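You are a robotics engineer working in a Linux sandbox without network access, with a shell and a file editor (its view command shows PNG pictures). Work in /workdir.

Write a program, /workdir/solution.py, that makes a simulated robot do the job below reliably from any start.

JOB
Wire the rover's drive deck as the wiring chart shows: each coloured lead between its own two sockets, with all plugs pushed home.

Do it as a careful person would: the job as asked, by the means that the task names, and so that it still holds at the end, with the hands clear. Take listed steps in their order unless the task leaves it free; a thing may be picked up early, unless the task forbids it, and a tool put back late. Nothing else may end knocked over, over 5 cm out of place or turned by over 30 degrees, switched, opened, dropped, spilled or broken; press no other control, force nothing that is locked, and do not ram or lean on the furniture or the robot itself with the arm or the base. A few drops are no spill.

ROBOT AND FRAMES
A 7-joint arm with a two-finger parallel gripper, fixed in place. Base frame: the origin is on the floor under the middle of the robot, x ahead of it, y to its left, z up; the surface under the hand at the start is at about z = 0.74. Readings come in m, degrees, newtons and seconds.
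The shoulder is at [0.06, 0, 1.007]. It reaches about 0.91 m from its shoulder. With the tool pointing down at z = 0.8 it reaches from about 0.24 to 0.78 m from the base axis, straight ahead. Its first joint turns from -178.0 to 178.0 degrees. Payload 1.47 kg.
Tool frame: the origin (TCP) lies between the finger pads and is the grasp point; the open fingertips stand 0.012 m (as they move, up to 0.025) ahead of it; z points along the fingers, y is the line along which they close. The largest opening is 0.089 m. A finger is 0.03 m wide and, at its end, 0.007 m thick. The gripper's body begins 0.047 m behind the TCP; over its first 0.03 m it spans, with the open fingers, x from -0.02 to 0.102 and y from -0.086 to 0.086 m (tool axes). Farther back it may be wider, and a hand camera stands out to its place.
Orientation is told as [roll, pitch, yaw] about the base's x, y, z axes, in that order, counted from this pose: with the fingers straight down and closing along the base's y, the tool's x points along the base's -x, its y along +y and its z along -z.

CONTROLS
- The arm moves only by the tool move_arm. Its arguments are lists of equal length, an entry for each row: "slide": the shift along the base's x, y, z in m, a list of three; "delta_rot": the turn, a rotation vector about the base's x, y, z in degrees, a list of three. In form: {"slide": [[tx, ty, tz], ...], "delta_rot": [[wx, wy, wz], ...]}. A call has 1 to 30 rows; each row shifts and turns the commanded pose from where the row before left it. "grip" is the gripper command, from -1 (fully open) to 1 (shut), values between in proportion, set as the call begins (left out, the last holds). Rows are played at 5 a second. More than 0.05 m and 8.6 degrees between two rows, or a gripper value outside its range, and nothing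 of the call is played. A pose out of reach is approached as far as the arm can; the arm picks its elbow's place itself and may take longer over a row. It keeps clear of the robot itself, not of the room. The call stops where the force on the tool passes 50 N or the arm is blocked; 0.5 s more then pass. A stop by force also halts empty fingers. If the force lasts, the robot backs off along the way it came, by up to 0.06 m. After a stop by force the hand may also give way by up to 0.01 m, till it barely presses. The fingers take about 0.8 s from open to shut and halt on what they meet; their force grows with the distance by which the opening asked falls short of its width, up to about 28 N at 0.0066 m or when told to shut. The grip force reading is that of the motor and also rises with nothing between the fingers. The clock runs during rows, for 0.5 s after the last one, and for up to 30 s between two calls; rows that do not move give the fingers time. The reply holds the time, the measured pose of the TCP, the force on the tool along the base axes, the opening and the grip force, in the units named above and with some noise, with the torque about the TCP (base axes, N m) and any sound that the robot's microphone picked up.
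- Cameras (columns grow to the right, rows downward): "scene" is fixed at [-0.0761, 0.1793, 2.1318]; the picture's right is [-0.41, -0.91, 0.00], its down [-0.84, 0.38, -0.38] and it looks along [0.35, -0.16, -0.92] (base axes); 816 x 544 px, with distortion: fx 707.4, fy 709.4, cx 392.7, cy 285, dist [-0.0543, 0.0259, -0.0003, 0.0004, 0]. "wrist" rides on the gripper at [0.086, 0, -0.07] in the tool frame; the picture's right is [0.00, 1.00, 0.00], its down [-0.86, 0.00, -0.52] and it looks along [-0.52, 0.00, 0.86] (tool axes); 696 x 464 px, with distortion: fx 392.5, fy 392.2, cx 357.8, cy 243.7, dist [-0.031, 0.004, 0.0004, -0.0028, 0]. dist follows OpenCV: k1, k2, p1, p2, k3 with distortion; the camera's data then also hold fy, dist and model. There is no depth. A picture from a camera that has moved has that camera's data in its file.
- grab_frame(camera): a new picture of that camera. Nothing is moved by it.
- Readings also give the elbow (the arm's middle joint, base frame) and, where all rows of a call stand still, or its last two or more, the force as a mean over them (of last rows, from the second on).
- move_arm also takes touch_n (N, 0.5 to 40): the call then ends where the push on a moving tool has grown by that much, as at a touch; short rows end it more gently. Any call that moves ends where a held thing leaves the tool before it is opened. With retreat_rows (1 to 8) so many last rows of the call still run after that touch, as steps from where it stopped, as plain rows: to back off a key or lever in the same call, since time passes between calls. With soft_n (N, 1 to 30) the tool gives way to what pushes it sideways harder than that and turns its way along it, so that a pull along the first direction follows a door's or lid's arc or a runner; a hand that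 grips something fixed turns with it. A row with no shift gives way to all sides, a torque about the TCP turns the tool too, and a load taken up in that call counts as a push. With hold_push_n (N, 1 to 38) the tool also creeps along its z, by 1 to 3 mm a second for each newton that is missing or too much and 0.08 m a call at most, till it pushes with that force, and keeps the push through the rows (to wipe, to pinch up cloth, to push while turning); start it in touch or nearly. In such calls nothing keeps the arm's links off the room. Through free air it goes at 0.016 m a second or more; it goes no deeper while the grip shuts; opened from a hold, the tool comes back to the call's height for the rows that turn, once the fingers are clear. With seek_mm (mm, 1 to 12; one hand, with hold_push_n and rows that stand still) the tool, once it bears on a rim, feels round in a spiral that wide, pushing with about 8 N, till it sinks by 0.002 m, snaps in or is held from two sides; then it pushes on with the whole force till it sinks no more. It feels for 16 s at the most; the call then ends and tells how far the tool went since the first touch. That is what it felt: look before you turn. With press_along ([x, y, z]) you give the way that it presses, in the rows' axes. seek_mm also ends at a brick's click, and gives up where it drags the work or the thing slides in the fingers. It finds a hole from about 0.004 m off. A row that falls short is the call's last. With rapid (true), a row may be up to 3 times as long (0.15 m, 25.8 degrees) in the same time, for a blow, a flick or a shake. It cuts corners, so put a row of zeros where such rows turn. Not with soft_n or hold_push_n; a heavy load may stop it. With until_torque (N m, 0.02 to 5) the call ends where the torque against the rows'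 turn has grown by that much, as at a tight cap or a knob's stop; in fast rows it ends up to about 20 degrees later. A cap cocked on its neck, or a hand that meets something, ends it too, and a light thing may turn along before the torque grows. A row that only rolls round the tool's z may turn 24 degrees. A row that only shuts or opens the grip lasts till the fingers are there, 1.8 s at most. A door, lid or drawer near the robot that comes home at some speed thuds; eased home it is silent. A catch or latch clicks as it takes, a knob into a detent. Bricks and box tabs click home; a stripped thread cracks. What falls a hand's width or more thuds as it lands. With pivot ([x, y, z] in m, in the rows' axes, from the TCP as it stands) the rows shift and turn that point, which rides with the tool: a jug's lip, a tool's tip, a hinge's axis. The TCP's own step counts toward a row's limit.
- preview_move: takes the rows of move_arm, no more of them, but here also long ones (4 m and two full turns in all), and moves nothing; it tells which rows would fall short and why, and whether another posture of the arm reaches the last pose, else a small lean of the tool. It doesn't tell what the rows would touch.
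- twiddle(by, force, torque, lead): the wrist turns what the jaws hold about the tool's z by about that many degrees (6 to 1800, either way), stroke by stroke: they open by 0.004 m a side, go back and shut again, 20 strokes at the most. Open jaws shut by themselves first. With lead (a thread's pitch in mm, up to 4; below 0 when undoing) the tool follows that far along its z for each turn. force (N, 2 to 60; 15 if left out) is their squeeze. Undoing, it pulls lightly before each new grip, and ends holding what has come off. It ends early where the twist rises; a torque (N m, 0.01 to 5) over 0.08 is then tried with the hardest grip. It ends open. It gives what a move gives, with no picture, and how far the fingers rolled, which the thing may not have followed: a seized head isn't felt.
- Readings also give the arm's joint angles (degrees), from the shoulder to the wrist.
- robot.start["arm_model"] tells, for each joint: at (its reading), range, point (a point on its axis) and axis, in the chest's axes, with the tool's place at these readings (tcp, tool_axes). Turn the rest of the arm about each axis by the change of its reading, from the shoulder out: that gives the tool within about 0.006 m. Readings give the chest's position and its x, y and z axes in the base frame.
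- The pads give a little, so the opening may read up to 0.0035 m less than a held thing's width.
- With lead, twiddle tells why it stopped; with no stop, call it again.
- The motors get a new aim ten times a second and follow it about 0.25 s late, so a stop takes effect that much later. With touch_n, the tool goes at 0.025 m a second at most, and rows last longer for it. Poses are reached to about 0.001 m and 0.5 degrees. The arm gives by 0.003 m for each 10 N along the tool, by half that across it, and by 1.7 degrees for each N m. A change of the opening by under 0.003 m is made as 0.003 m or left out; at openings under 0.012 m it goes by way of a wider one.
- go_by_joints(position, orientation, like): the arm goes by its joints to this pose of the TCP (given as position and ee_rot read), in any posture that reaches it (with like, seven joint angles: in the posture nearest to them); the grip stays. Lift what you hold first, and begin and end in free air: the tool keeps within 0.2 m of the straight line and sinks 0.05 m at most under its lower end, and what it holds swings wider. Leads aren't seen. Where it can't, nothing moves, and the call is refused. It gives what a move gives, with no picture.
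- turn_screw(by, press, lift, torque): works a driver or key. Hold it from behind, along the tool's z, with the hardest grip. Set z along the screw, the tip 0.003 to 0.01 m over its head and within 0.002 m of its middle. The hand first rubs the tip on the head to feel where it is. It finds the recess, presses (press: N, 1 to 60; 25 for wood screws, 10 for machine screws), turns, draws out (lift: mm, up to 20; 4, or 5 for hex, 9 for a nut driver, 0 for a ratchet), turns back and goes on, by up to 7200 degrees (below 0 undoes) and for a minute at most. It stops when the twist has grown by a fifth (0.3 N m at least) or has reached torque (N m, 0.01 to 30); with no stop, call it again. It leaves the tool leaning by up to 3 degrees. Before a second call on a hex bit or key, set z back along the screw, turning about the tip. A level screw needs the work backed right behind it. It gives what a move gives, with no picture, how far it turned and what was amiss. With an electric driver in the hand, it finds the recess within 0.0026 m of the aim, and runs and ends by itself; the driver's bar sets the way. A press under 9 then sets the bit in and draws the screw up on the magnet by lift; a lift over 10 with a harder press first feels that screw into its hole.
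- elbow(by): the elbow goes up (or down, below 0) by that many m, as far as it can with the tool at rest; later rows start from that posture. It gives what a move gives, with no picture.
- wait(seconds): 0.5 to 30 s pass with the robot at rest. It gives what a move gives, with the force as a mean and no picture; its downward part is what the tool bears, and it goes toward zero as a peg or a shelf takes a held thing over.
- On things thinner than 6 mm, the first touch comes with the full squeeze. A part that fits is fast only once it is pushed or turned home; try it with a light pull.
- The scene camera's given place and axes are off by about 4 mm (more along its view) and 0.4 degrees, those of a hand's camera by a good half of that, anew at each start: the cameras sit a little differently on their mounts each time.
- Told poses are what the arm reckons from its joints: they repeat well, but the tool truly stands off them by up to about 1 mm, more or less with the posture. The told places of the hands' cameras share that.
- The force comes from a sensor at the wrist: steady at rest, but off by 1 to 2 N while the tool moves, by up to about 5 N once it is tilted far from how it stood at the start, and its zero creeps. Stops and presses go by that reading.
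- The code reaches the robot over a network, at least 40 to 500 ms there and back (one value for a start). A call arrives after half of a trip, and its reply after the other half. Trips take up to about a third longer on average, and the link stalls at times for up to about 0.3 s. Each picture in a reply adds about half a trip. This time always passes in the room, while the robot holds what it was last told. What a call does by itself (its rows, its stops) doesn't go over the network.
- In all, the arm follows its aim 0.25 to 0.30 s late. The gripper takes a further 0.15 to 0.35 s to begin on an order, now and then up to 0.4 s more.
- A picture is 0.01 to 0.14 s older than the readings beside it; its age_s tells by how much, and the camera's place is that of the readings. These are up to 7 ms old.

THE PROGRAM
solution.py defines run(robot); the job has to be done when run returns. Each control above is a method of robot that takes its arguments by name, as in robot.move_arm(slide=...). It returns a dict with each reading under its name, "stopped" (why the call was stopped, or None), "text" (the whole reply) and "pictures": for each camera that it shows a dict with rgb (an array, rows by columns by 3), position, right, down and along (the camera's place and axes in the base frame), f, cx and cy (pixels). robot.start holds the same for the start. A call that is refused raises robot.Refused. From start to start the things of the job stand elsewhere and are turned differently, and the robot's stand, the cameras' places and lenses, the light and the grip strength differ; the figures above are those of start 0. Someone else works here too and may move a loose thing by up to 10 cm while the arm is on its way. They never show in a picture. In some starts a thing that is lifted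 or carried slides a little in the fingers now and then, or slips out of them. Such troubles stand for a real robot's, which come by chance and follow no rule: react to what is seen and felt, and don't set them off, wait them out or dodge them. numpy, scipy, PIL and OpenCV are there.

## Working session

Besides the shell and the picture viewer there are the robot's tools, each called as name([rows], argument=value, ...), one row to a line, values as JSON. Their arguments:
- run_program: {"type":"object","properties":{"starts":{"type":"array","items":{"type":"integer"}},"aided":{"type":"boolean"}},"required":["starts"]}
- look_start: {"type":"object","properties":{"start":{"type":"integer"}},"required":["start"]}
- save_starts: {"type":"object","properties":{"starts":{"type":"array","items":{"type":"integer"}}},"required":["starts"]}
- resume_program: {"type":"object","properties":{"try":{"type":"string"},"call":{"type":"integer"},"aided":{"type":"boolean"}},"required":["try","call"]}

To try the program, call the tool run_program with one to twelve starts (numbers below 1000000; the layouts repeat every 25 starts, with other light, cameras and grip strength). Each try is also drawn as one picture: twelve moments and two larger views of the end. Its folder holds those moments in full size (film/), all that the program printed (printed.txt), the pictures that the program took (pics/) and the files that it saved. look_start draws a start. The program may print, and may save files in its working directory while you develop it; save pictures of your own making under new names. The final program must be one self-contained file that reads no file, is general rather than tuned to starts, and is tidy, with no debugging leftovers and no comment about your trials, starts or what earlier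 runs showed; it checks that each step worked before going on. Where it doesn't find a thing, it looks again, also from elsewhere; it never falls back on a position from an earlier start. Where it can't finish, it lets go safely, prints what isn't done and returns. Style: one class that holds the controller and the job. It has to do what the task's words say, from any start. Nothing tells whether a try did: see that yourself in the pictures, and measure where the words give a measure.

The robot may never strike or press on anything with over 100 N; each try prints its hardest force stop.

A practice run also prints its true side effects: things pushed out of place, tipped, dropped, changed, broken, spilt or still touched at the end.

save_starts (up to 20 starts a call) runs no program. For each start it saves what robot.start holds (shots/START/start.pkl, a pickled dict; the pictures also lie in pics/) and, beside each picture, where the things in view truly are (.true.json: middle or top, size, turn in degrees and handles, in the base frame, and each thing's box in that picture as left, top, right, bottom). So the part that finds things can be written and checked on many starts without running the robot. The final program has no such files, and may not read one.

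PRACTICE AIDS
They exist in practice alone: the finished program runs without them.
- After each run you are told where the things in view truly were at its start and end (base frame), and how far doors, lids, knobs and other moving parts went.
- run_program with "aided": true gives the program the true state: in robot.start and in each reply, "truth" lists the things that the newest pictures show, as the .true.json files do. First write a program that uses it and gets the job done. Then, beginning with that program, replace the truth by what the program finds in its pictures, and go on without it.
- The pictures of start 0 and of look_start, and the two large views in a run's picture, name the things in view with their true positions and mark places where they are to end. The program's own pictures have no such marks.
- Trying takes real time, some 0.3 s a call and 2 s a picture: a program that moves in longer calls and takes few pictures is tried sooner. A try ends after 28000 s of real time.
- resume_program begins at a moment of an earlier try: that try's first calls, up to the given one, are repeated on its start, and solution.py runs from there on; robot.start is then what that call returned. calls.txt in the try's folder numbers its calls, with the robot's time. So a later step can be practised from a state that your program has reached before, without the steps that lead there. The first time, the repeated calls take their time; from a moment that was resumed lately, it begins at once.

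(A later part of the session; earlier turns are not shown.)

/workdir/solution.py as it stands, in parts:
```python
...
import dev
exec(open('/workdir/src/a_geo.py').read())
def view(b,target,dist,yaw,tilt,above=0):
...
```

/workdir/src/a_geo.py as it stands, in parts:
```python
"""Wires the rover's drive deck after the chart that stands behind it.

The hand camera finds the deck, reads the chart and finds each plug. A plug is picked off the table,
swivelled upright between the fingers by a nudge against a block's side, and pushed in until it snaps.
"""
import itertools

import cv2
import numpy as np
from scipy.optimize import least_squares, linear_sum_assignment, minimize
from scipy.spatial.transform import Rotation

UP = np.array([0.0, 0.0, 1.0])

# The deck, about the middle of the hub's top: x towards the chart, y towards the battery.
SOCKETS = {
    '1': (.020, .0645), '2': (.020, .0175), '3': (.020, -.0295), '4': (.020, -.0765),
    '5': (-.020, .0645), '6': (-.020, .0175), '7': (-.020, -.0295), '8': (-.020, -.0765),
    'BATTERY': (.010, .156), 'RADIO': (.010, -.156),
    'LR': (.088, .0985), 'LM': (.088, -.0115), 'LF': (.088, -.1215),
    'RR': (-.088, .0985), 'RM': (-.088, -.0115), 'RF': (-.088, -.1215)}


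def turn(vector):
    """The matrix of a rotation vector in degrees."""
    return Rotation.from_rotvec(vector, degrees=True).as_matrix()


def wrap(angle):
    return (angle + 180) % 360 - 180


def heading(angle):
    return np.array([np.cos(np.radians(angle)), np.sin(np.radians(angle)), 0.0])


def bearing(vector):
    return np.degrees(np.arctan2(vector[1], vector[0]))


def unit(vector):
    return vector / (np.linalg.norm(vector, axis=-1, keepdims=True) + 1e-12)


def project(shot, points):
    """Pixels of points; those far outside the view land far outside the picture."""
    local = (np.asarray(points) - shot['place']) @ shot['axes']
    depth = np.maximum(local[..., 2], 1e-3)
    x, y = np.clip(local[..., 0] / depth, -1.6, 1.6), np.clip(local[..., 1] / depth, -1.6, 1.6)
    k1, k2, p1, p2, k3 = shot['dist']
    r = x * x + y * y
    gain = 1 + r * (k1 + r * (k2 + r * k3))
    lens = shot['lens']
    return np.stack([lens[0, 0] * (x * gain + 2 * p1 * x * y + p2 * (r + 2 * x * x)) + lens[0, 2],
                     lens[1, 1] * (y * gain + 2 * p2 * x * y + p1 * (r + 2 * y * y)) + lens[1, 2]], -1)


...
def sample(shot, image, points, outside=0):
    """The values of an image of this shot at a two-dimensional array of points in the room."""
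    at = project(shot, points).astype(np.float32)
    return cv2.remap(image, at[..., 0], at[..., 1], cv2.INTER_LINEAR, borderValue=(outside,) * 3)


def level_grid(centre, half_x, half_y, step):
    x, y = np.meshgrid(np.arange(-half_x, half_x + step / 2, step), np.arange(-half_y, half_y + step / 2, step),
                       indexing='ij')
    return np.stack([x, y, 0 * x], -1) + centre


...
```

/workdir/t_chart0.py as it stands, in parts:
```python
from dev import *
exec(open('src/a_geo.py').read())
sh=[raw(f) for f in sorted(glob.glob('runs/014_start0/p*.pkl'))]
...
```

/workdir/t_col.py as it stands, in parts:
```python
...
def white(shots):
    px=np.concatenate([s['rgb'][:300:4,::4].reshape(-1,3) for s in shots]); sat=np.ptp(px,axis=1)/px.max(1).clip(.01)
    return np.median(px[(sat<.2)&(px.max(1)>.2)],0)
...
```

View /workdir/v/m.png

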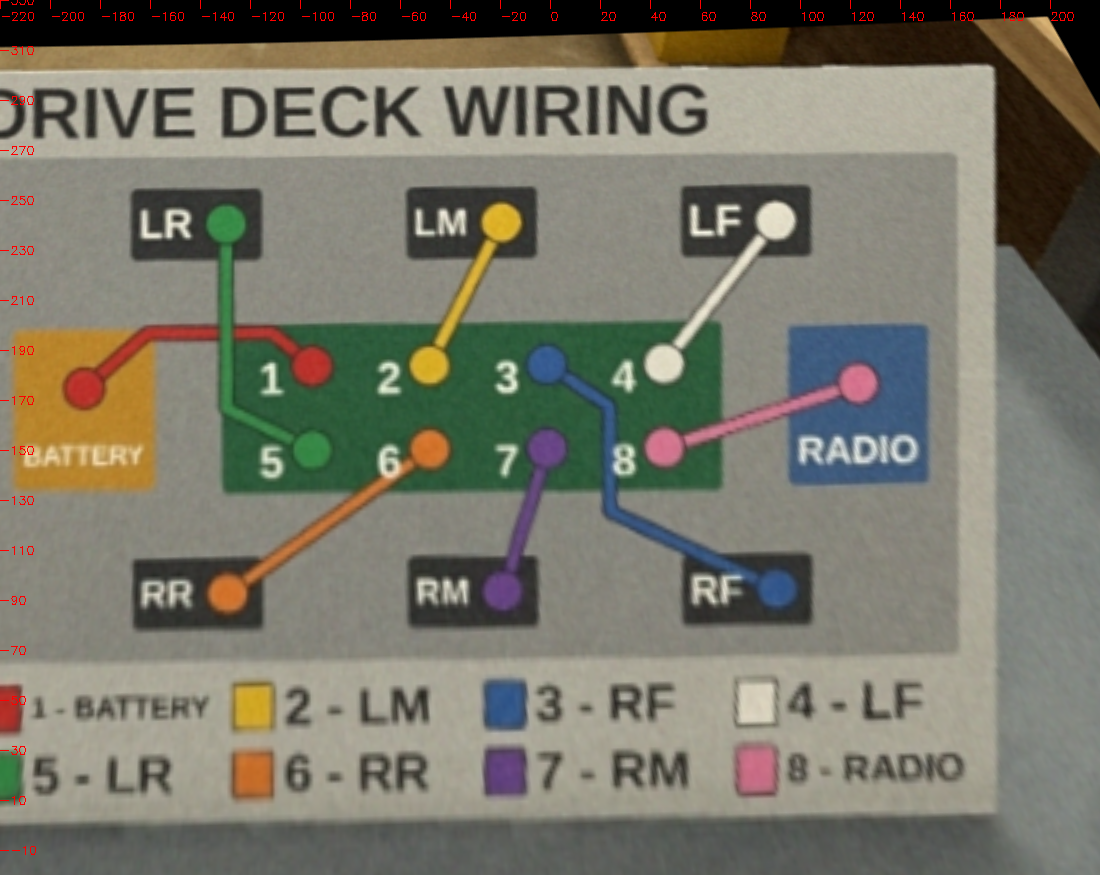

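```bash
cd /workdir; python3 - <<'E'
s=open('src/a_geo.py').read()
i=s.index('"""Wires'); j=s.index('def turn(')
head='''"""Wires the rover's drive deck after the chart that stands behind it.

The hand camera finds the deck, reads the chart and finds each plug. A plug is taken off the table with
the hand leaning back, set with its pin into the mouth of its socket, swivelled upright between the eased
fingers and pushed in until it snaps. All leads go into the hub first, their free ends fanned out beside
the deck; then the free ends go into their sockets.
"""
import itertools
from types import SimpleNamespace

import cv2
import numpy as np
from scipy.optimize import least_squares, linear_sum_assignment, minimize
from scipy.spatial.transform import Rotation

UP = np.array([0.0, 0.0, 1.0])
STILL = np.zeros(3)

# The deck, about the middle of the hub's top: x towards the chart, y towards the battery.
HUB = {'1': (.020, .0645), '2': (.020, .0175), '3': (.020, -.0295), '4': (.020, -.0765),
       '5': (-.020, .0645), '6': (-.020, .0175), '7': (-.020, -.0295), '8': (-.020, -.0765)}
MOTORS = {'LR': (.088, .0985), 'LM': (.088, -.0115), 'LF': (.088, -.1215),
          'RR': (-.088, .0985), 'RM': (-.088, -.0115), 'RF': (-.088, -.1215)}
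OUTER = {'BATTERY': (.010, .1555), 'RADIO': (.010, -.1545), **MOTORS}
SOCKETS = {**HUB, **OUTER}
DECK_HEIGHT = .0325
PLATE = (.118, .185, .004)
# Its blocks: x from and to, y from and to, and the lead colours that a block may be taken for.
BLOCKS = [(-.039, .039, -.099, .099, ('green',)), (-.038, .038, .127, .183, ('orange', 'yellow')),
          (-.038, .038, -.183, -.127, ('blue',))]
BLOCKS += [(x - .016, x + .016, y - .014, y + .068, ()) for x, y in MOTORS.values()]

# The chart: half its width, its length up the slope, its lean, and where and how it draws the deck.
CHART = SimpleNamespace(half=.21, length=.30, lean=30.0, middle=.1675, squeeze=.84)

# The leads: hue from and to, and the usual saturation, with the table taken as neutral.
COLOURS = {'red': (-7, 13, .66), 'orange': (15, 38, .66), 'yellow': (40, 72, .62), 'green': (100, 165, .48),
           'blue': (200, 242, .52), 'purple': (252, 305, .47), 'pink': (315, 352, .40), 'white': None}

# A plug, about the middle of its body and along its pin.
PIN_TIP = .024
BODY = np.array([np.multiply(side, np.array([.0095, .0055, .0055]) + .0025 * np.array(way) / np.linalg.norm(way))
                 for side in itertools.product((-1, 1), repeat=3)
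                 for way in itertools.product((0, 1), repeat=3) if any(way)])
SLEEVE, STUB = (np.array([(x, r * np.cos(a), r * np.sin(a)) for x, r in ends for a in np.arange(8) * np.pi / 4])
                for ends in (((-.011, .0045), (-.022, .0031)), ((-.020, .0021), (-.029, .0021))))

# The hand, in the tool frame.
LENS = np.array([.086, 0.0, -.070])
LENS_TILT = 31.0
FINGERTIP = .0245


'''
open('src/a_geo.py','w').write(head+s[j:])
E
python3 - <<'E'
s=open('/workdir/src/a_geo.py').read()
import re
for k in ('place','axes','dist','lens','clear','rgb'):
    s=s.replace(f"shot['{k}']",f"shot.{k}")
s=s.replace('''def project(shot, points):''','''def ramp(value, low, high):
    return np.clip((value - low) / (high - low), 0, 1)


def tool_axes(yaw, tilt):
    """The tool frame with the camera's side towards yaw and the fingers swung that way by tilt."""
    return turn([0, 0, yaw]) @ turn([0, -tilt, 0]) @ np.diag([1.0, -1.0, -1.0])


def plug_axes(plug):
    """A plug's frame; a plug is x, y, z of its body, the pin's bearing, its dip and its roll."""
    return Rotation.from_euler('ZYX', plug[3:6], degrees=True).as_matrix()


def corners(*spans):
    return np.array(list(itertools.product(*spans)))


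def project(shot, points):''')
open('/workdir/src/a_geo.py','w').write(s)
E
cat > src/b_see.py <<'E'


def cover(shot, solids):
    """A mask of the pixels that the convex hulls of some sets of points take up."""
    mask = np.zeros(shot.rgb.shape[:2], np.uint8)
    for points in solids:
        if ((points - shot.place) @ shot.axes[:, 2]).min() > .01:
            cv2.fillConvexPoly(mask, cv2.convexHull(project(shot, points).astype(np.int32)), 1)
    return mask.astype(np.float32)


def finger_solids(opening):
    """Hulls round the two fingers and their knuckles, in the tool frame."""
    tip = FINGERTIP + .002 - .012 * (opening / .089) ** 2
    inner = opening / 2 - .001
    parts = [np.vstack([corners((-.017, .017), (inner, inner + .011), (tip,)),
                        corners((-.017, .017), (inner, inner + .026), (tip - .035, tip - .07))]),
             corners((-.02, .02), (inner, inner + .042), (tip - .042, tip - .08))]
    return [part * (1, side, 1) for part in parts for side in (-1, 1)]


def table_white(shot):
    """The colour of the grey table, which fills most of the picture."""
    pixels = shot.rgb[shot.clear > .5][::7]
    grey = (np.ptp(pixels, axis=1) < .22 * pixels.max(1)) & (pixels.max(1) > .2)
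    return np.median(pixels[grey], axis=0)


def balanced(rgb, white):
    """Hue, saturation and value, the value in units of the table's brightness."""
    return cv2.cvtColor((np.minimum(rgb / white, 1 / white.max())).astype(np.float32), cv2.COLOR_RGB2HSV)


def likeness(shot, colour):
    """How much each pixel looks like a lead of this colour, from 0 to 1."""
    if colour not in shot.maps:
        hue, saturation, value = cv2.split(shot.hsv)
        if COLOURS[colour] is None:
            size = int(np.clip(.03 * shot.lens[0, 0] / shot.range, 15, 91))
            ground = cv2.morphologyEx(cv2.blur(value, (3, 3)), cv2.MORPH_OPEN, np.ones((size, size), np.uint8))
            ground = np.maximum(cv2.blur(ground, (size, size)), np.maximum(ground, .6))
            span = np.maximum(np.minimum(1.9 * ground, shot.ceiling) - ground, .15)
            found = ramp((value - ground) / span, .15, .6) * ramp(saturation, .26, .18)
        else:
            low, high, usual = COLOURS[colour]
            off = np.abs(wrap(hue - (low + high) / 2)) - (high - low) / 2
            found = ramp(off, 2.5, -1.5) * ramp(saturation, .3 * usual, .7 * usual) * ramp(saturation * value, .08, .2)
        shot.maps[colour] = (found * shot.clear).astype(np.float32)
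    return shot.maps[colour]


def outline(shot, pixels, solids, blur):
    """How far each pixel lies inside the picture of some convex solids, from 0 to 1."""
    inside = np.zeros(len(pixels))
    for points in solids:
        hull = cv2.convexHull(project(shot, points).astype(np.float32))[:, 0].astype(float)
        normals = unit((np.roll(hull, -1, 0) - hull)[:, ::-1] * (1, -1))
        beyond = (pixels @ normals.T - (hull * normals).sum(1)).max(1)
        inside = np.maximum(inside, np.clip(.5 - beyond / blur, 0, 1))
    return inside


def plug_solids(plug, parts=(BODY, SLEEVE, STUB)):
    axes = plug_axes(plug)
    return [plug[:3] + part @ axes.T for part in parts]


def patch_round(shot, colour, point):
    """Pixels round a point, how much they look like the colour, how far they count, and pixels to a metre."""
    scale = shot.lens[0, 0] / max((point - shot.place) @ shot.axes[:, 2], .05)
    reach, step = .036 * scale, max(1, int(scale / 1100))
    offsets = np.mgrid[-int(reach):int(reach) + 1:step, -int(reach):int(reach) + 1:step].reshape(2, -1).T
    pixels = offsets[np.hypot(*offsets.T) < reach] + project(shot, point).astype(int)
    pixels = pixels[((pixels >= 0) & (pixels < shot.rgb.shape[1::-1])).all(1)]
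    at = pixels[:, 1], pixels[:, 0]
    others = np.max([likeness(shot, other)[at] for other in COLOURS if other not in (colour, 'white')], axis=0)
    weight = shot.clear[at] * (1 - shot.mimics[colour][at]) * (1 - .6 * others)
    return pixels.astype(float), likeness(shot, colour)[at], weight, scale, step


def fit_plug(shots, colour, guess, table):
    """The pose of a loose plug that best explains the pictures, and how well it does so, up to 1."""
    units = np.array([.001, .001, .001, 4, 4, 8])
    plug = np.array(guess, float)
    for blur in (.005, .0016):
        patches = [patch_round(shot, colour, plug[:3]) for shot in shots]

        def misfit(change, start=plug, patches=patches, blur=blur):
            trial = start + change * units
            solids = plug_solids(trial)
            errors = [(outline(shot, pixels, solids, max(blur * scale, 2)) - like) * weight * step * 1100 / scale
                      for shot, (pixels, like, weight, scale, step) in zip(shots, patches)]
            lowest = solids[0][:, 2].min() - table
            firm = 1 if len(shots) > 1 else 3
            return np.concatenate(errors + [[min(lowest, 0) / .0007, firm * np.tanh(lowest / .008), firm * trial[4] / 30,
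                                             firm * trial[5] / 20]])

        plug = plug + units * least_squares(misfit, np.zeros(6), diff_step=None, jac=slopes(misfit), max_nfev=12,
                                            xtol=1e-2, ftol=1e-3).x
    marks = []
    for shot, (pixels, like, weight, scale, step) in zip(shots, patches):
        body, tail = (outline(shot, pixels, plug_solids(plug, parts), 1) for parts in ((BODY,), (SLEEVE, STUB)))
        rim = outline(shot, pixels, plug_solids(plug, (BODY * (1.4, 1.7, 1.7),)), 1) * (1 - body) * (1 - tail)
        tail = tail * (1 - body)
        fill, spill, cord = ((like * weight) @ part / (weight @ part + 1) for part in (body, rim, tail))
        seen = weight @ body * (step / scale) ** 2 / (.024 * .016)
        marks.append((fill - spill - .5 * max(0.0, .5 - cord)) * ramp(seen, .2, .55))
    return plug, float(min(marks))


def slopes(function, step=.15):
    """The Jacobian of a function by steps that are wide enough to see past the pixel grid."""
    def jacobian(at):
        here = function(at)
        return np.stack([(function(at + step * way) - here) / step for way in np.eye(len(at))], axis=1)
    return jacobian


def plug_guesses(shot, colour, centre, reach, table):
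    """Rough poses of the lumps of a colour that could be plugs, were they lying on the table."""
    step = .0015
    grid = level_grid(np.array([centre[0], centre[1], table + .009]), reach, reach, step)
    like = sample(shot, likeness(shot, colour) * (1 - shot.mimics[colour]), grid)
    core = cv2.blur(like, (7, 7))
    lump = cv2.GaussianBlur(core, (0, 0), 4) * (core > .55) * (cv2.blur(like, (35, 35)) < .42)
    guesses = []
    while lump.max() > .4 and len(guesses) < 5:
        i, j = np.unravel_index(lump.argmax(), lump.shape)
        cv2.circle(lump, (int(j), int(i)), 14, 0, -1)
        angles = np.arange(0, 360, 6)
        spokes = np.array([[grid[i, j] - r * heading(a) for r in np.arange(.012, .032, .002)] for a in angles])
        tail = sample(shot, likeness(shot, colour), spokes).mean(1)
        tail = tail + np.roll(tail, 1) + np.roll(tail, -1)
        guesses.append(np.array([*grid[i, j], angles[tail.argmax()], 0, 0]))
    return guesses


def chart_points(pose, across, along):
    """Points on the chart's face; its pose is x, y of the middle of its foot, z of the table, and its bearing."""
    pose = np.asarray(pose)[..., None, :]
    angle, lean = np.radians(pose[..., 3]), np.radians(CHART.lean)
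    back = along * np.sin(lean)
    return np.stack([pose[..., 0] + back * np.cos(angle) - across * np.sin(angle),
                     pose[..., 1] + back * np.sin(angle) + across * np.cos(angle),
                     pose[..., 2] + along * np.cos(lean)], -1)


def drawn(pose, places):
    """Where the chart draws places of the deck."""
    places = np.asarray(places)
    return chart_points(pose, places[:, 1], CHART.middle + CHART.squeeze * places[:, 0])


def find_chart(shot, near):
    """The chart's pose, from the green, amber and blue blocks that it draws, and how well they match."""
    def match(poses, blur, step):
        total = 0
        for x0, x1, y0, y1, colours in BLOCKS[:3]:
            places = corners(np.arange(x0 - .012 + step / 2, x1 + .012, step), np.arange(y0 - .012 + step / 2, y1 + .012, step))
            inside = (places[:, 0] > x0) & (places[:, 0] < x1) & (places[:, 1] > y0) & (places[:, 1] < y1)
            like = sample(shot, maps[colours, blur], drawn(poses, places))
            total = total + (like[:, inside].mean(1) - like[:, ~inside].mean(1)) / 3
        return total

    maps = {(colours, blur): cv2.GaussianBlur(np.minimum(1, sum(likeness(shot, c) for c in colours)), (0, 0), blur)
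            for *_, colours in BLOCKS[:3] for blur in (4, 1)}
    poses = corners(near[0] + np.arange(-.09, .14, .012), near[1] + np.arange(-.25, .25, .012), near[2:3], range(-30, 31, 5))
    pose = poses[match(poses, 4, .012).argmax()]
    units = np.array([[.005, 0, 0, 0], [0, .005, 0, 0], [0, 0, 0, 2]])
    best = minimize(lambda change: -match((pose + change @ units)[None], 1, .003)[0], np.zeros(3), method='Nelder-Mead',
                    options={'initial_simplex': np.vstack([np.zeros(3), np.eye(3)]), 'xatol': .05})
    return pose + best.x @ units, -best.fun


def read_dots(shot, pose, sockets):
    """Which socket the chart gives to each colour, or None unless each dot plainly has its own colour."""
    spread = corners((-.003, 0, .003), (-.003, 0, .003))
    dots = np.array([drawn(pose, np.array(place) + spread) for place in sockets.values()])
    if sample(shot, shot.clear, dots).min() < .99:
        return None
    hsv = sample(shot, shot.hsv, dots)
    pale = ramp(hsv[..., 1], .26, .18) * ramp(hsv[..., 2], .7, .9)
    votes = np.array([(sample(shot, likeness(shot, colour), dots) if COLOURS[colour] else pale).mean(1)
                      for colour in COLOURS])
    rows, columns = linear_sum_assignment(-votes)
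    if np.sort(votes[rows, columns])[1] < .5:
        return None
    return dict(zip(COLOURS, (list(sockets)[column] for column in columns)))
E
cat > dev2.py <<'E'
import pickle,glob,time,numpy as np
np.set_printoptions(precision=4,suppress=True,linewidth=180)
for f in ('a_geo','b_see'): exec(compile(open(f'/workdir/src/{f}.py').read(),f,'exec'))
R0=np.diag([-1.,1,-1])
def load(f,opening=.089,white=None,mount=np.zeros(6)):
    q=pickle.load(open(f,'rb'))
    M=np.array([q['right'],q['down'],q['along']],float).T; u,_,v=np.linalg.svd(M); M=u@v
    s=SimpleNamespace(place=np.array(q['position']),axes=M,lens=np.array([[q['f'],0,q['cx']],[0,q['fy'],q['cy']],[0,0,1.]]),dist=np.array(q['dist'],float),rgb=q['rgb'].astype(np.float32)/255,truth=q['truth'],maps={},tcp=q['tcp'],R=q['R'])
    s.place=s.place+M@mount[:3]*1e-3; s.axes=M@turn(mount[3:])
    s.clear=1-cover(s,[q['tcp']+p@q['R'].T for p in finger_solids(opening)])
    s.range=(s.place[2]-.75)/max(-s.axes[2,2],.5)
    s.white=table_white(s) if white is None else white
    s.hsv=balanced(s.rgb,s.white); s.ceiling=1/s.white.max()
    s.mimics={c:0*s.clear for c in COLOURS}
    return s
def mask_known(s,hub,chart):
    ch=cover(s,[chart_points(chart,*corners((-.215,.215),(0,.305)).T)]) if chart is not None else 0
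    for c in COLOURS:
        s.mimics[c]=np.maximum(ch,cover(s,[hub+corners((b[0]-.002,b[1]+.002),(b[2]-.002,b[3]+.002),(-.028,.001)) for b in BLOCKS if c in b[4] or c=='white']))
E
cat > t_see.py <<'E'
from dev2 import *
out=[]
for run in sorted(glob.glob('runs/014*')):
    F=sorted(glob.glob(run+'/p*.pkl')); s=load(F[0]); w=s.white
    g=level_grid(np.array([.46,-.05,.7725]),.2,.3,.002)
    sc=cv2.blur(sample(s,likeness(s,'green'),g),(99,39)); H=g[np.unravel_index(sc.argmax(),sc.shape)]
    s=load(F[1],white=w); t=time.time(); pose,m=find_chart(s,np.array([H[0]+.19,H[1],.74]))
    print(run,w,H,sc.max(),pose,round(m,2),round(time.time()-t,1),list((read_dots(s,pose,HUB) or {}).values()),list((read_dots(s,pose,OUTER)or {}).values()))
    for k,side in ((3,1),(6,-1)):
        s=load(F[k],white=w); mask_known(s,H,pose); im=(s.rgb[...,::-1]*255*(.6+.4*s.clear[...,None])).astype(np.uint8).copy(); t=time.time(); L=[]
        for c in COLOURS:
            for gs in plug_guesses(s,c,H+[.04,side*.3,0],.36,.74):
                p,q=fit_plug([s],c,gs,.74)
                T=[x for x in s.truth if x['name']==c+' plug' and np.linalg.norm(np.array(x['centre'])-p[:3])<.02]
                e=f"{np.linalg.norm(np.array(T[0]['centre'])-p[:3])*1000:.0f}mm,{wrap(2*(T[0]['yaw']+90-p[3]))/2:.0f}d" if T else '-'
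                L.append(f'{c[:3]}{q:.2f}:{e}')
                for so in plug_solids(p): cv2.polylines(im,[cv2.convexHull(project(s,so).astype(np.int32))],True,(0,255,0) if q>.5 else (0,0,255),1)
        print('  ',round(time.time()-t,1),' '.join(L)); out.append(im[:330])
cv2.imwrite('v/m.png',np.vstack([np.hstack(out[i:i+2]) for i in range(0,8,2)]))
E
python3 t_see.py
```

```text
runs/014_start0 [0.3804 0.3922 0.3765] [ 0.396  -0.052   0.7725] 0.60475576 [ 0.5951 -0.1309  0.74   -0.4866] 0.71 0.4 ['1', '6', '2', '5', '3', '7', '8', '4'] ['BATTERY', 'RR', 'LM', 'LR', 'RF', 'RM', 'RADIO', 'LF']
   2.0 red0.92:- red0.91:- red0.63:11mm,10d red0.69:- ora0.91:- ora0.92:- ora0.21:- ora0.16:- ora0.26:- blu0.92:18mm,-2d blu0.91:6mm,-2d blu0.77:- blu0.64:11mm,-7d whi0.36:- whi0.76:5mm,-3d whi0.42:- whi0.88:3mm,3d whi0.42:-
   3.0 ora0.40:- ora0.34:- ora0.31:- ora0.26:- ora0.09:- yel0.91:- yel0.92:- yel0.64:10mm,7d yel0.61:- gre0.91:- gre0.92:- gre0.76:10mm,9d gre0.75:7mm,-3d pur0.92:- pur0.93:- pur0.77:- pur0.62:- pin0.92:- pin0.93:- pin0.59:- pin0.65:- whi0.37:- whi0.27:- whi0.36:- whi0.19:-
runs/014_start13 [0.651  0.6667 0.6078] [ 0.494  -0.004   0.7725] 0.6264358 [0.7401 0.0506 0.74   5.401 ] 0.69 0.3 ['1', '6', '2', '5', '3', '7', '8', '4'] ['BATTERY', 'RR', 'LM', 'LR', 'RF', 'RM', 'RADIO', 'LF']
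   2.0 red0.90:6mm,-1d red0.90:6mm,-1d red0.75:8mm,8d red0.64:14mm,4d ora0.22:- ora0.20:- ora0.38:- ora0.20:- ora0.54:- yel0.72:- blu0.91:10mm,-2d blu0.94:6mm,-1d blu0.65:14mm,-5d blu0.68:10mm,-7d whi0.49:- whi0.49:- whi0.92:7mm,-0d whi0.87:2mm,4d whi0.49:-
   2.7 ora0.43:- ora0.26:- ora0.08:- ora0.37:- ora0.35:- yel0.91:- yel0.88:8mm,1d yel0.63:10mm,-11d yel0.61:14mm,7d gre0.92:- gre0.91:7mm,-4d gre0.78:10mm,5d gre0.74:8mm,-8d pur0.92:- pur0.93:- pur0.75:- pin0.93:- pin0.43:- pin0.70:- pin0.61:- whi0.78:- whi0.05:- whi0.10:- whi0.16:-
runs/014_start19 [0.5333 0.5373 0.4902] [0.492  0.002  0.7725] 0.61158514 [0.7097 0.0251 0.74   4.4872] 0.7 0.3 ['1', '6', '2', '5', '3', '7', '8', '4'] ['BATTERY', 'RR', 'LM', 'LR', 'RF', 'RM', 'RADIO', 'LF']
   2.1 red0.92:- red0.91:- red0.65:11mm,6d red0.64:11mm,-7d ora0.91:- ora0.91:- ora0.15:- ora0.42:- ora0.22:- blu0.92:- blu0.89:6mm,-1d blu0.76:8mm,1d blu0.62:9mm,4d whi0.60:- whi0.88:3mm,1d whi0.90:5mm,-1d whi0.63:- whi0.48:-
   2.9 ora0.43:- ora0.39:- ora0.29:- ora0.35:- ora0.35:- yel0.93:- yel0.91:- yel0.58:10mm,7d yel0.60:15mm,-1d gre0.92:- gre0.90:5mm,-5d gre0.78:8mm,-3d gre0.72:6mm,-6d pur0.93:- pur0.91:- pur0.67:- pin0.92:- pin0.91:- pin0.72:- pin0.73:- whi0.46:- whi0.41:- whi0.19:-
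runs/014_start5 [0.5569 0.5412 0.4941] [0.5    0.002  0.7725] 0.60994285 [ 0.7337  0.014   0.74   -1.3157] 0.62 0.3 ['1', '6', '2', '5', '3', '7', '8', '4'] ['BATTERY', 'RR', 'LM', 'LR', 'RF', 'RM', 'RADIO', 'LF']
   2.0 red0.92:- red0.91:- red0.72:- red0.64:11mm,10d ora0.91:- ora0.91:- ora0.22:- ora0.47:- ora0.21:- blu0.91:16mm,-1d blu0.91:16mm,-2d blu0.75:17mm,11d blu0.73:8mm,4d whi0.87:8mm,-0d whi0.51:- whi0.89:6mm,5d whi0.51:- whi0.32:-
   3.0 ora0.50:- ora0.35:- ora0.04:- ora0.39:- ora0.40:- yel0.93:- yel0.92:- yel0.59:- yel0.57:8mm,-1d gre0.93:- gre0.90:7mm,-1d gre0.77:5mm,-4d gre0.75:11mm,10d pur0.91:- pur0.92:- pur0.65:- pur0.75:- pin0.93:- pin0.91:- pin0.76:- pin0.61:- whi0.40:- whi0.15:- whi0.02:- whi0.31:-
```

View /workdir/v/m.png

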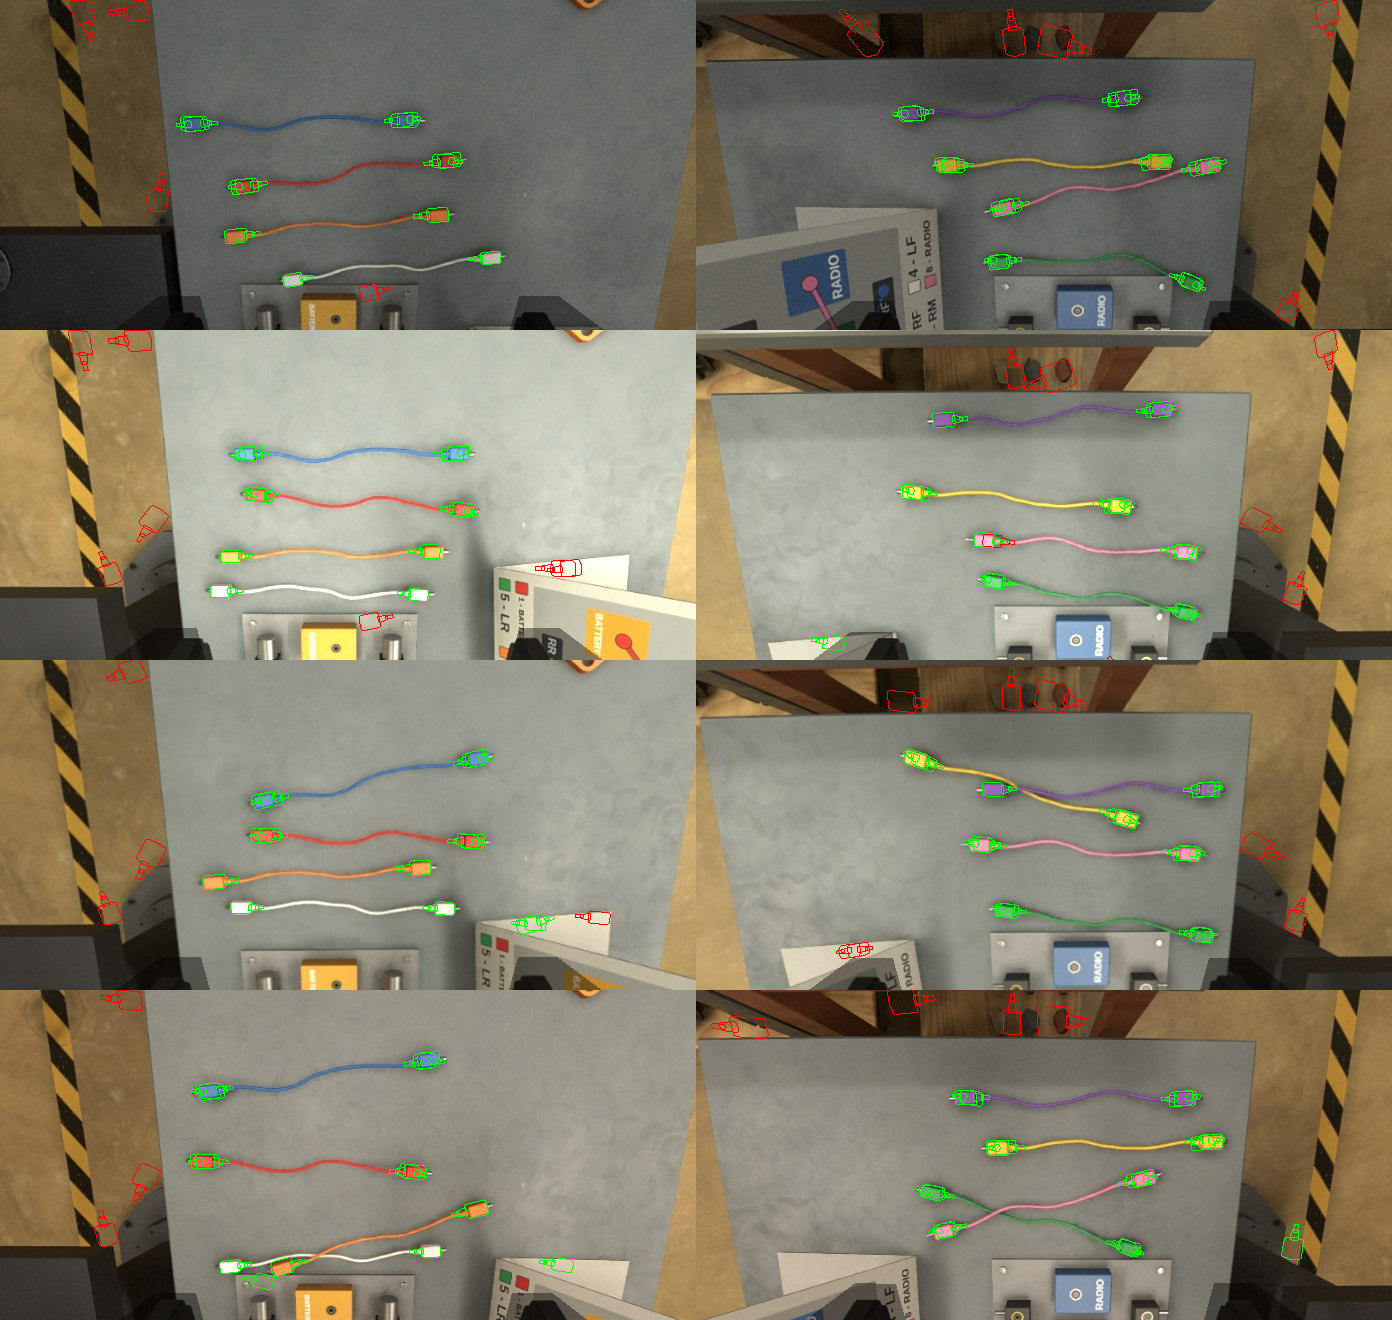

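```bash
cd /workdir; cat > t_warm.py <<'E'
from dev2 import *
P={}
def add(tag,s,uv,c):
    u,v=np.round(uv).astype(int); px=s.rgb[v-3:v+4,u-4:u+5].reshape(-1,3); loc=np.median(s.rgb[max(v-30,0):v+30,max(u-30,0):u+30].reshape(-1,3),0)
    h=s.hsv[v-3:v+4,u-4:u+5].reshape(-1,3); print(tag,c,'rgb',np.median(px,0).round(2),'table',loc.round(2),'hue',np.percentile(h[:,0],[10,50,90]).round(),'s',np.median(h[:,1]).round(2))
for st,k,L in ((13,3,[('orange',231,226),('orange',432,222)]),(13,6,[('yellow',217,162),('yellow',424,176),('pink',286,210),('pink',491,222)]),(19,3,[('orange',214,222),('orange',420,207)]),(19,6,[('yellow',220,100),('yellow',427,158)])):
    F=sorted(glob.glob(f'runs/014_start{st}/p*.pkl')); s=load(F[k],white=load(F[0]).white)
    for c,u,v in L: add(st,s,(u,v),c)
F=sorted(glob.glob(f'runs/014_start13/p*.pkl')); a=load(F[3]).rgb[200:250,200:300]; b=load(F[6]).rgb[140:190,190:290]; c=load(F[0]).rgb[0:340,0:160]
im=np.hstack([cv2.resize(np.vstack([a,b]),None,fx=7,fy=7,interpolation=0),cv2.resize(c,(330,700))]); cv2.imwrite('v/m.png',(im[...,::-1]*255).astype(np.uint8))
print((a[20:34,31]*255).astype(int).tolist())
E
python3 t_warm.py
```

```text
13 orange rgb [1.   0.92 0.51] table [0.72 0.73 0.66] hue [43. 49. 51.] s 0.45
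13 orange rgb [1.   0.82 0.42] table [0.66 0.67 0.61] hue [39. 40. 41.] s 0.54
13 yellow rgb [1.   1.   0.47] table [0.65 0.66 0.6 ] hue [60. 60. 60.] s 0.49
13 yellow rgb [1.   0.96 0.3 ] table [0.57 0.59 0.53] hue [56. 57. 59.] s 0.67
13 pink rgb [1.   0.77 0.86] table [0.65 0.66 0.61] hue [311. 315. 317.] s 0.23
13 pink rgb [1.   0.7  0.79] table [0.56 0.57 0.53] hue [325. 327. 328.] s 0.3
19 orange rgb [1.   0.7  0.38] table [0.57 0.57 0.52] hue [29. 29. 29.] s 0.58
19 orange rgb [1.   0.67 0.36] table [0.55 0.55 0.49] hue [26. 27. 28.] s 0.61
19 yellow rgb [1.   0.91 0.42] table [0.52 0.52 0.46] hue [50. 50. 51.] s 0.54
19 yellow rgb [1.   0.88 0.35] table [0.51 0.51 0.46] hue [48. 49. 50.] s 0.62
[[149, 107, 74], [176, 113, 53], [241, 177, 89], [255, 216, 114], [255, 233, 127], [255, 235, 130], [255, 235, 131], [255, 236, 131], [255, 236, 132], [255, 236, 132], [255, 237, 131], [255, 229, 128], [242, 204, 122], [214, 184, 134]]
```

View /workdir/v/m.png

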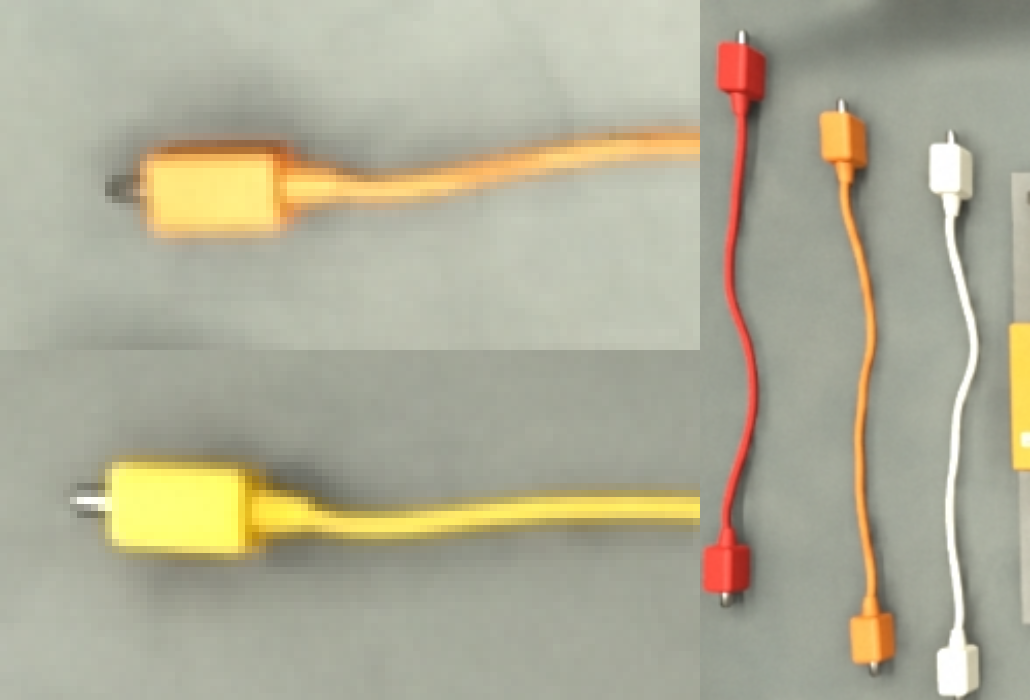

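```bash
cd /workdir; python3 - <<'E'
s=open('src/b_see.py').read()
i=s.index('def balanced('); j=s.index('def outline(')
s=s[:i]+'''def develop(shot, white):
    """Adds hue, saturation, value and the table's brightness nearby, all with the table taken as neutral."""
    shot.ceiling = 1 / white.max()
    rgb = np.minimum(shot.rgb / white, shot.ceiling).astype(np.float32)
    _, shot.tint, shot.value = cv2.split(cv2.cvtColor(rgb, cv2.COLOR_RGB2HSV))
    bare = (shot.tint < .18) * (shot.value > .5) * (shot.value < min(1.35, .9 * shot.ceiling)) * shot.clear + 1e-3
    size = (int(np.clip(.07 * shot.lens[0, 0] / shot.range, 35, 151)),) * 2
    shot.ground = cv2.blur(bare * np.clip(shot.value, .5, 1.35), size) / cv2.blur(bare, size)
    burnt = np.maximum(shot.rgb / white, (shot.rgb > .985) * 1.8 * shot.ground[..., None])
    shot.hsv = cv2.cvtColor(burnt.astype(np.float32), cv2.COLOR_RGB2HSV)


def likeness(shot, colour):
    """How much each pixel looks like a lead of this colour, from 0 to 1."""
    if colour not in shot.maps:
        if COLOURS[colour] is None:
            span = np.maximum(np.minimum(1.9 * shot.ground, shot.ceiling) - shot.ground, .15)
            found = ramp((shot.value - shot.ground) / span, .2, .6) * ramp(shot.tint, .24, .16)
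        else:
            hue, saturation, value = cv2.split(shot.hsv)
            low, high, usual = COLOURS[colour]
            off = np.abs(wrap(hue - (low + high) / 2)) - (high - low) / 2
            found = ramp(off, 2.5, -1.5) * ramp(saturation, .35 * usual, .7 * usual) * ramp(saturation * value, .08, .2)
        shot.maps[colour] = (found * shot.clear).astype(np.float32)
    return shot.maps[colour]


'''+s[j:]
s=s.replace("np.clip(.5 - beyond / blur, 0, 1)","np.clip(.5 - (beyond - BLEED) / blur, 0, 1)")
s=s.replace("firm = 1 if len(shots) > 1 else 3","firm = 1 if len(shots) > 1 else 4")
s=s.replace("firm * np.tanh(lowest / .008), firm * trial[4] / 30,\n                                             firm * trial[5] / 20]])","firm * np.arcsinh(lowest / .008),\n                                             firm * trial[4] / 30, firm * trial[5] / 20]])")
s=s.replace("diff_step=None, ","")
s=s.replace('''    core = cv2.blur(like, (7, 7))
    lump = cv2.GaussianBlur(core, (0, 0), 4) * (core > .55) * (cv2.blur(like, (35, 35)) < .42)''','''    lump = cv2.GaussianBlur(like, (0, 0), 4) * (cv2.blur(like, (35, 35)) < .42)''')
s=s.replace("while lump.max() > .4 and len(guesses) < 5:","while lump.max() > .5 and len(guesses) < 6:")
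s=s.replace("cv2.circle(lump, (int(j), int(i)), 14, 0, -1)","lump[np.linalg.norm(grid - grid[i, j], axis=-1) < .026] = 0")
s=s.replace('''    hsv = sample(shot, shot.hsv, dots)
    pale = ramp(hsv[..., 1], .26, .18) * ramp(hsv[..., 2], .7, .9)''','''    pale = ramp(sample(shot, shot.tint, dots), .26, .18) * ramp(sample(shot, shot.value, dots), .7, .9)''')
open('src/b_see.py','w').write(s)
s=open('src/a_geo.py').read()
s=s.replace("# The hand, in the tool frame.","BLEED = .6  # pixels by which a colour spreads past its edge\n\n# The hand, in the tool frame.")
open('src/a_geo.py','w').write(s)
s=open('dev2.py').read()
s=s.replace("s.hsv=balanced(s.rgb,s.white); s.ceiling=1/s.white.max()","develop(s,s.white)")
s=s.replace("ch=cover(s,[chart_points(chart,*corners((-.215,.215),(0,.305)).T)])","ch=cover(s,[np.vstack([P:=chart_points(chart,*corners((-.216,.216),(0,.305)).T),P[::2]+.16*heading(chart[3])])])")
open('dev2.py','w').write(s)
E
cat > t_see.py <<'E'
from dev2 import *
out=[]; E=[]
runs=sorted(glob.glob('runs/014*'))+sorted(glob.glob('runs/009*'))
for run in runs:
    F=sorted(glob.glob(run+'/p*.pkl')); new='014' in run; s=load(F[0 if new else 4]); w=s.white if new else load(F[2]).white
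    if new:
        g=level_grid(np.array([.46,-.05,.7725]),.2,.3,.002)
        sc=cv2.blur(sample(s,likeness(s,'green'),g),(99,39)); H=g[np.unravel_index(sc.argmax(),sc.shape)]
    else: x,c=pickle.load(open('cal.pkl','rb'))[int(run.split('start')[1])]; H=c+x[:3]*1e-3
    s=load(F[1 if new else 0],white=w); pose,m=find_chart(s,np.array([H[0]+.19,H[1],.74]))
    print(run[5:],(pose[:2]-H[:2]).round(3),pose[3].round(),round(m,2),''.join((read_dots(s,pose,HUB) or {}).values()),end=' ')
    good=[];bad=[]
    for k in ((3,6) if new else (2,5)):
        s=load(F[k],white=w); mask_known(s,H,pose); im=(s.rgb[...,::-1]*255).astype(np.uint8).copy(); side=np.sign(s.place[1]-H[1])
        for c in COLOURS:
            for gs in plug_guesses(s,c,H+[.04,side*.36,0],.3,.74):
                p,q=fit_plug([s],c,gs,.74)
                T=[x for x in s.truth if x['name']==c+' plug' and np.linalg.norm(np.array(x['centre'])-p[:3])<.03]
                if T and q>.5: E.append([*((np.array(T[0]['centre'])-p[:3])*1000),wrap(2*(T[0]['yaw']+90-p[3]))/2])
                (good if q>.75 else bad).append(f'{c[:3]}{q:.2f}')
                for so in plug_solids(p): cv2.polylines(im,[cv2.convexHull(project(s,so).astype(np.int32))],True,(0,255,0) if q>.75 else (0,0,255),1)
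        out.append(im[:400])
    print(len(good),sorted(good,key=lambda a:a[3:])[:2],[b for b in bad if float(b[3:])>.45])
print(np.percentile(np.abs(E),[50,90,100],axis=0))
cv2.imwrite('v/m.png',cv2.resize(np.vstack([np.hstack(out[i:i+4]) for i in range(0,24,4)]),None,fx=.62,fy=.62,interpolation=cv2.INTER_AREA))
E
python3 t_see.py
```

```text
014_start0 [ 0.199 -0.079] -1.0 0.71 16253784 16 ['whi0.77', 'whi0.82'] ['ora0.65']
014_start13 [0.246 0.055] 5.0 0.7 16253784 16 ['whi0.82', 'whi0.89'] ['ora0.73']
014_start19 [0.218 0.023] 4.0 0.7 16253784 16 ['whi0.84', 'whi0.88'] ['ora0.72']
014_start5 [0.234 0.012] -1.0 0.62 16253784 16 ['whi0.82', 'whi0.83'] ['ora0.58']
009_start11 [ 0.217 -0.035] -11.0 0.47  15 ['ora0.83', 'whi0.83'] ['ora0.58', 'ora0.53', 'blu0.56', 'blu0.58', 'ora0.67', 'ora0.55', 'ora0.48', 'whi0.48']
009_start12 [ 0.262 -0.031] 1.0 0.45 16253784 16 ['ora0.76', 'whi0.80'] ['blu0.59', 'ora0.62', 'ora0.46', 'ora0.51', 'whi0.46']
009_start15 [ 0.193 -0.046] -4.0 0.56 16253784 15 ['whi0.81', 'whi0.86'] ['ora0.54', 'ora0.51', 'ora0.46', 'ora0.74']
009_start18 [ 0.246 -0.055] -10.0 0.36  12 ['whi0.77', 'ora0.89'] ['ora0.58', 'ora0.62', 'blu0.58', 'blu0.62', 'ora0.52', 'ora0.51', 'gre0.75']
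009_start2 [0.229 0.059] 4.0 0.7 16253784 15 ['whi0.80', 'yel0.90'] ['blu0.59', 'ora0.48', 'ora0.48']
009_start4 [0.228 0.088] 10.0 0.55 16253784 13 ['blu0.89', 'ora0.90'] ['ora0.56', 'ora0.59', 'ora0.59', 'blu0.60']
009_start7 [0.253 0.015] -4.0 0.54  16 ['whi0.82', 'whi0.87'] ['ora0.65', 'pin0.61']
009_start9 [0.231 0.073] 11.0 0.61 16253784 17 ['ora0.78', 'whi0.83'] ['ora0.75', 'ora0.68', 'blu0.59', 'ora0.49', 'whi0.46']
[[1.9417 1.5845 2.343  1.468 ]
 [4.0221 3.8658 3.9922 3.7801]
 [7.6616 7.9514 5.5785 6.5   ]]
```

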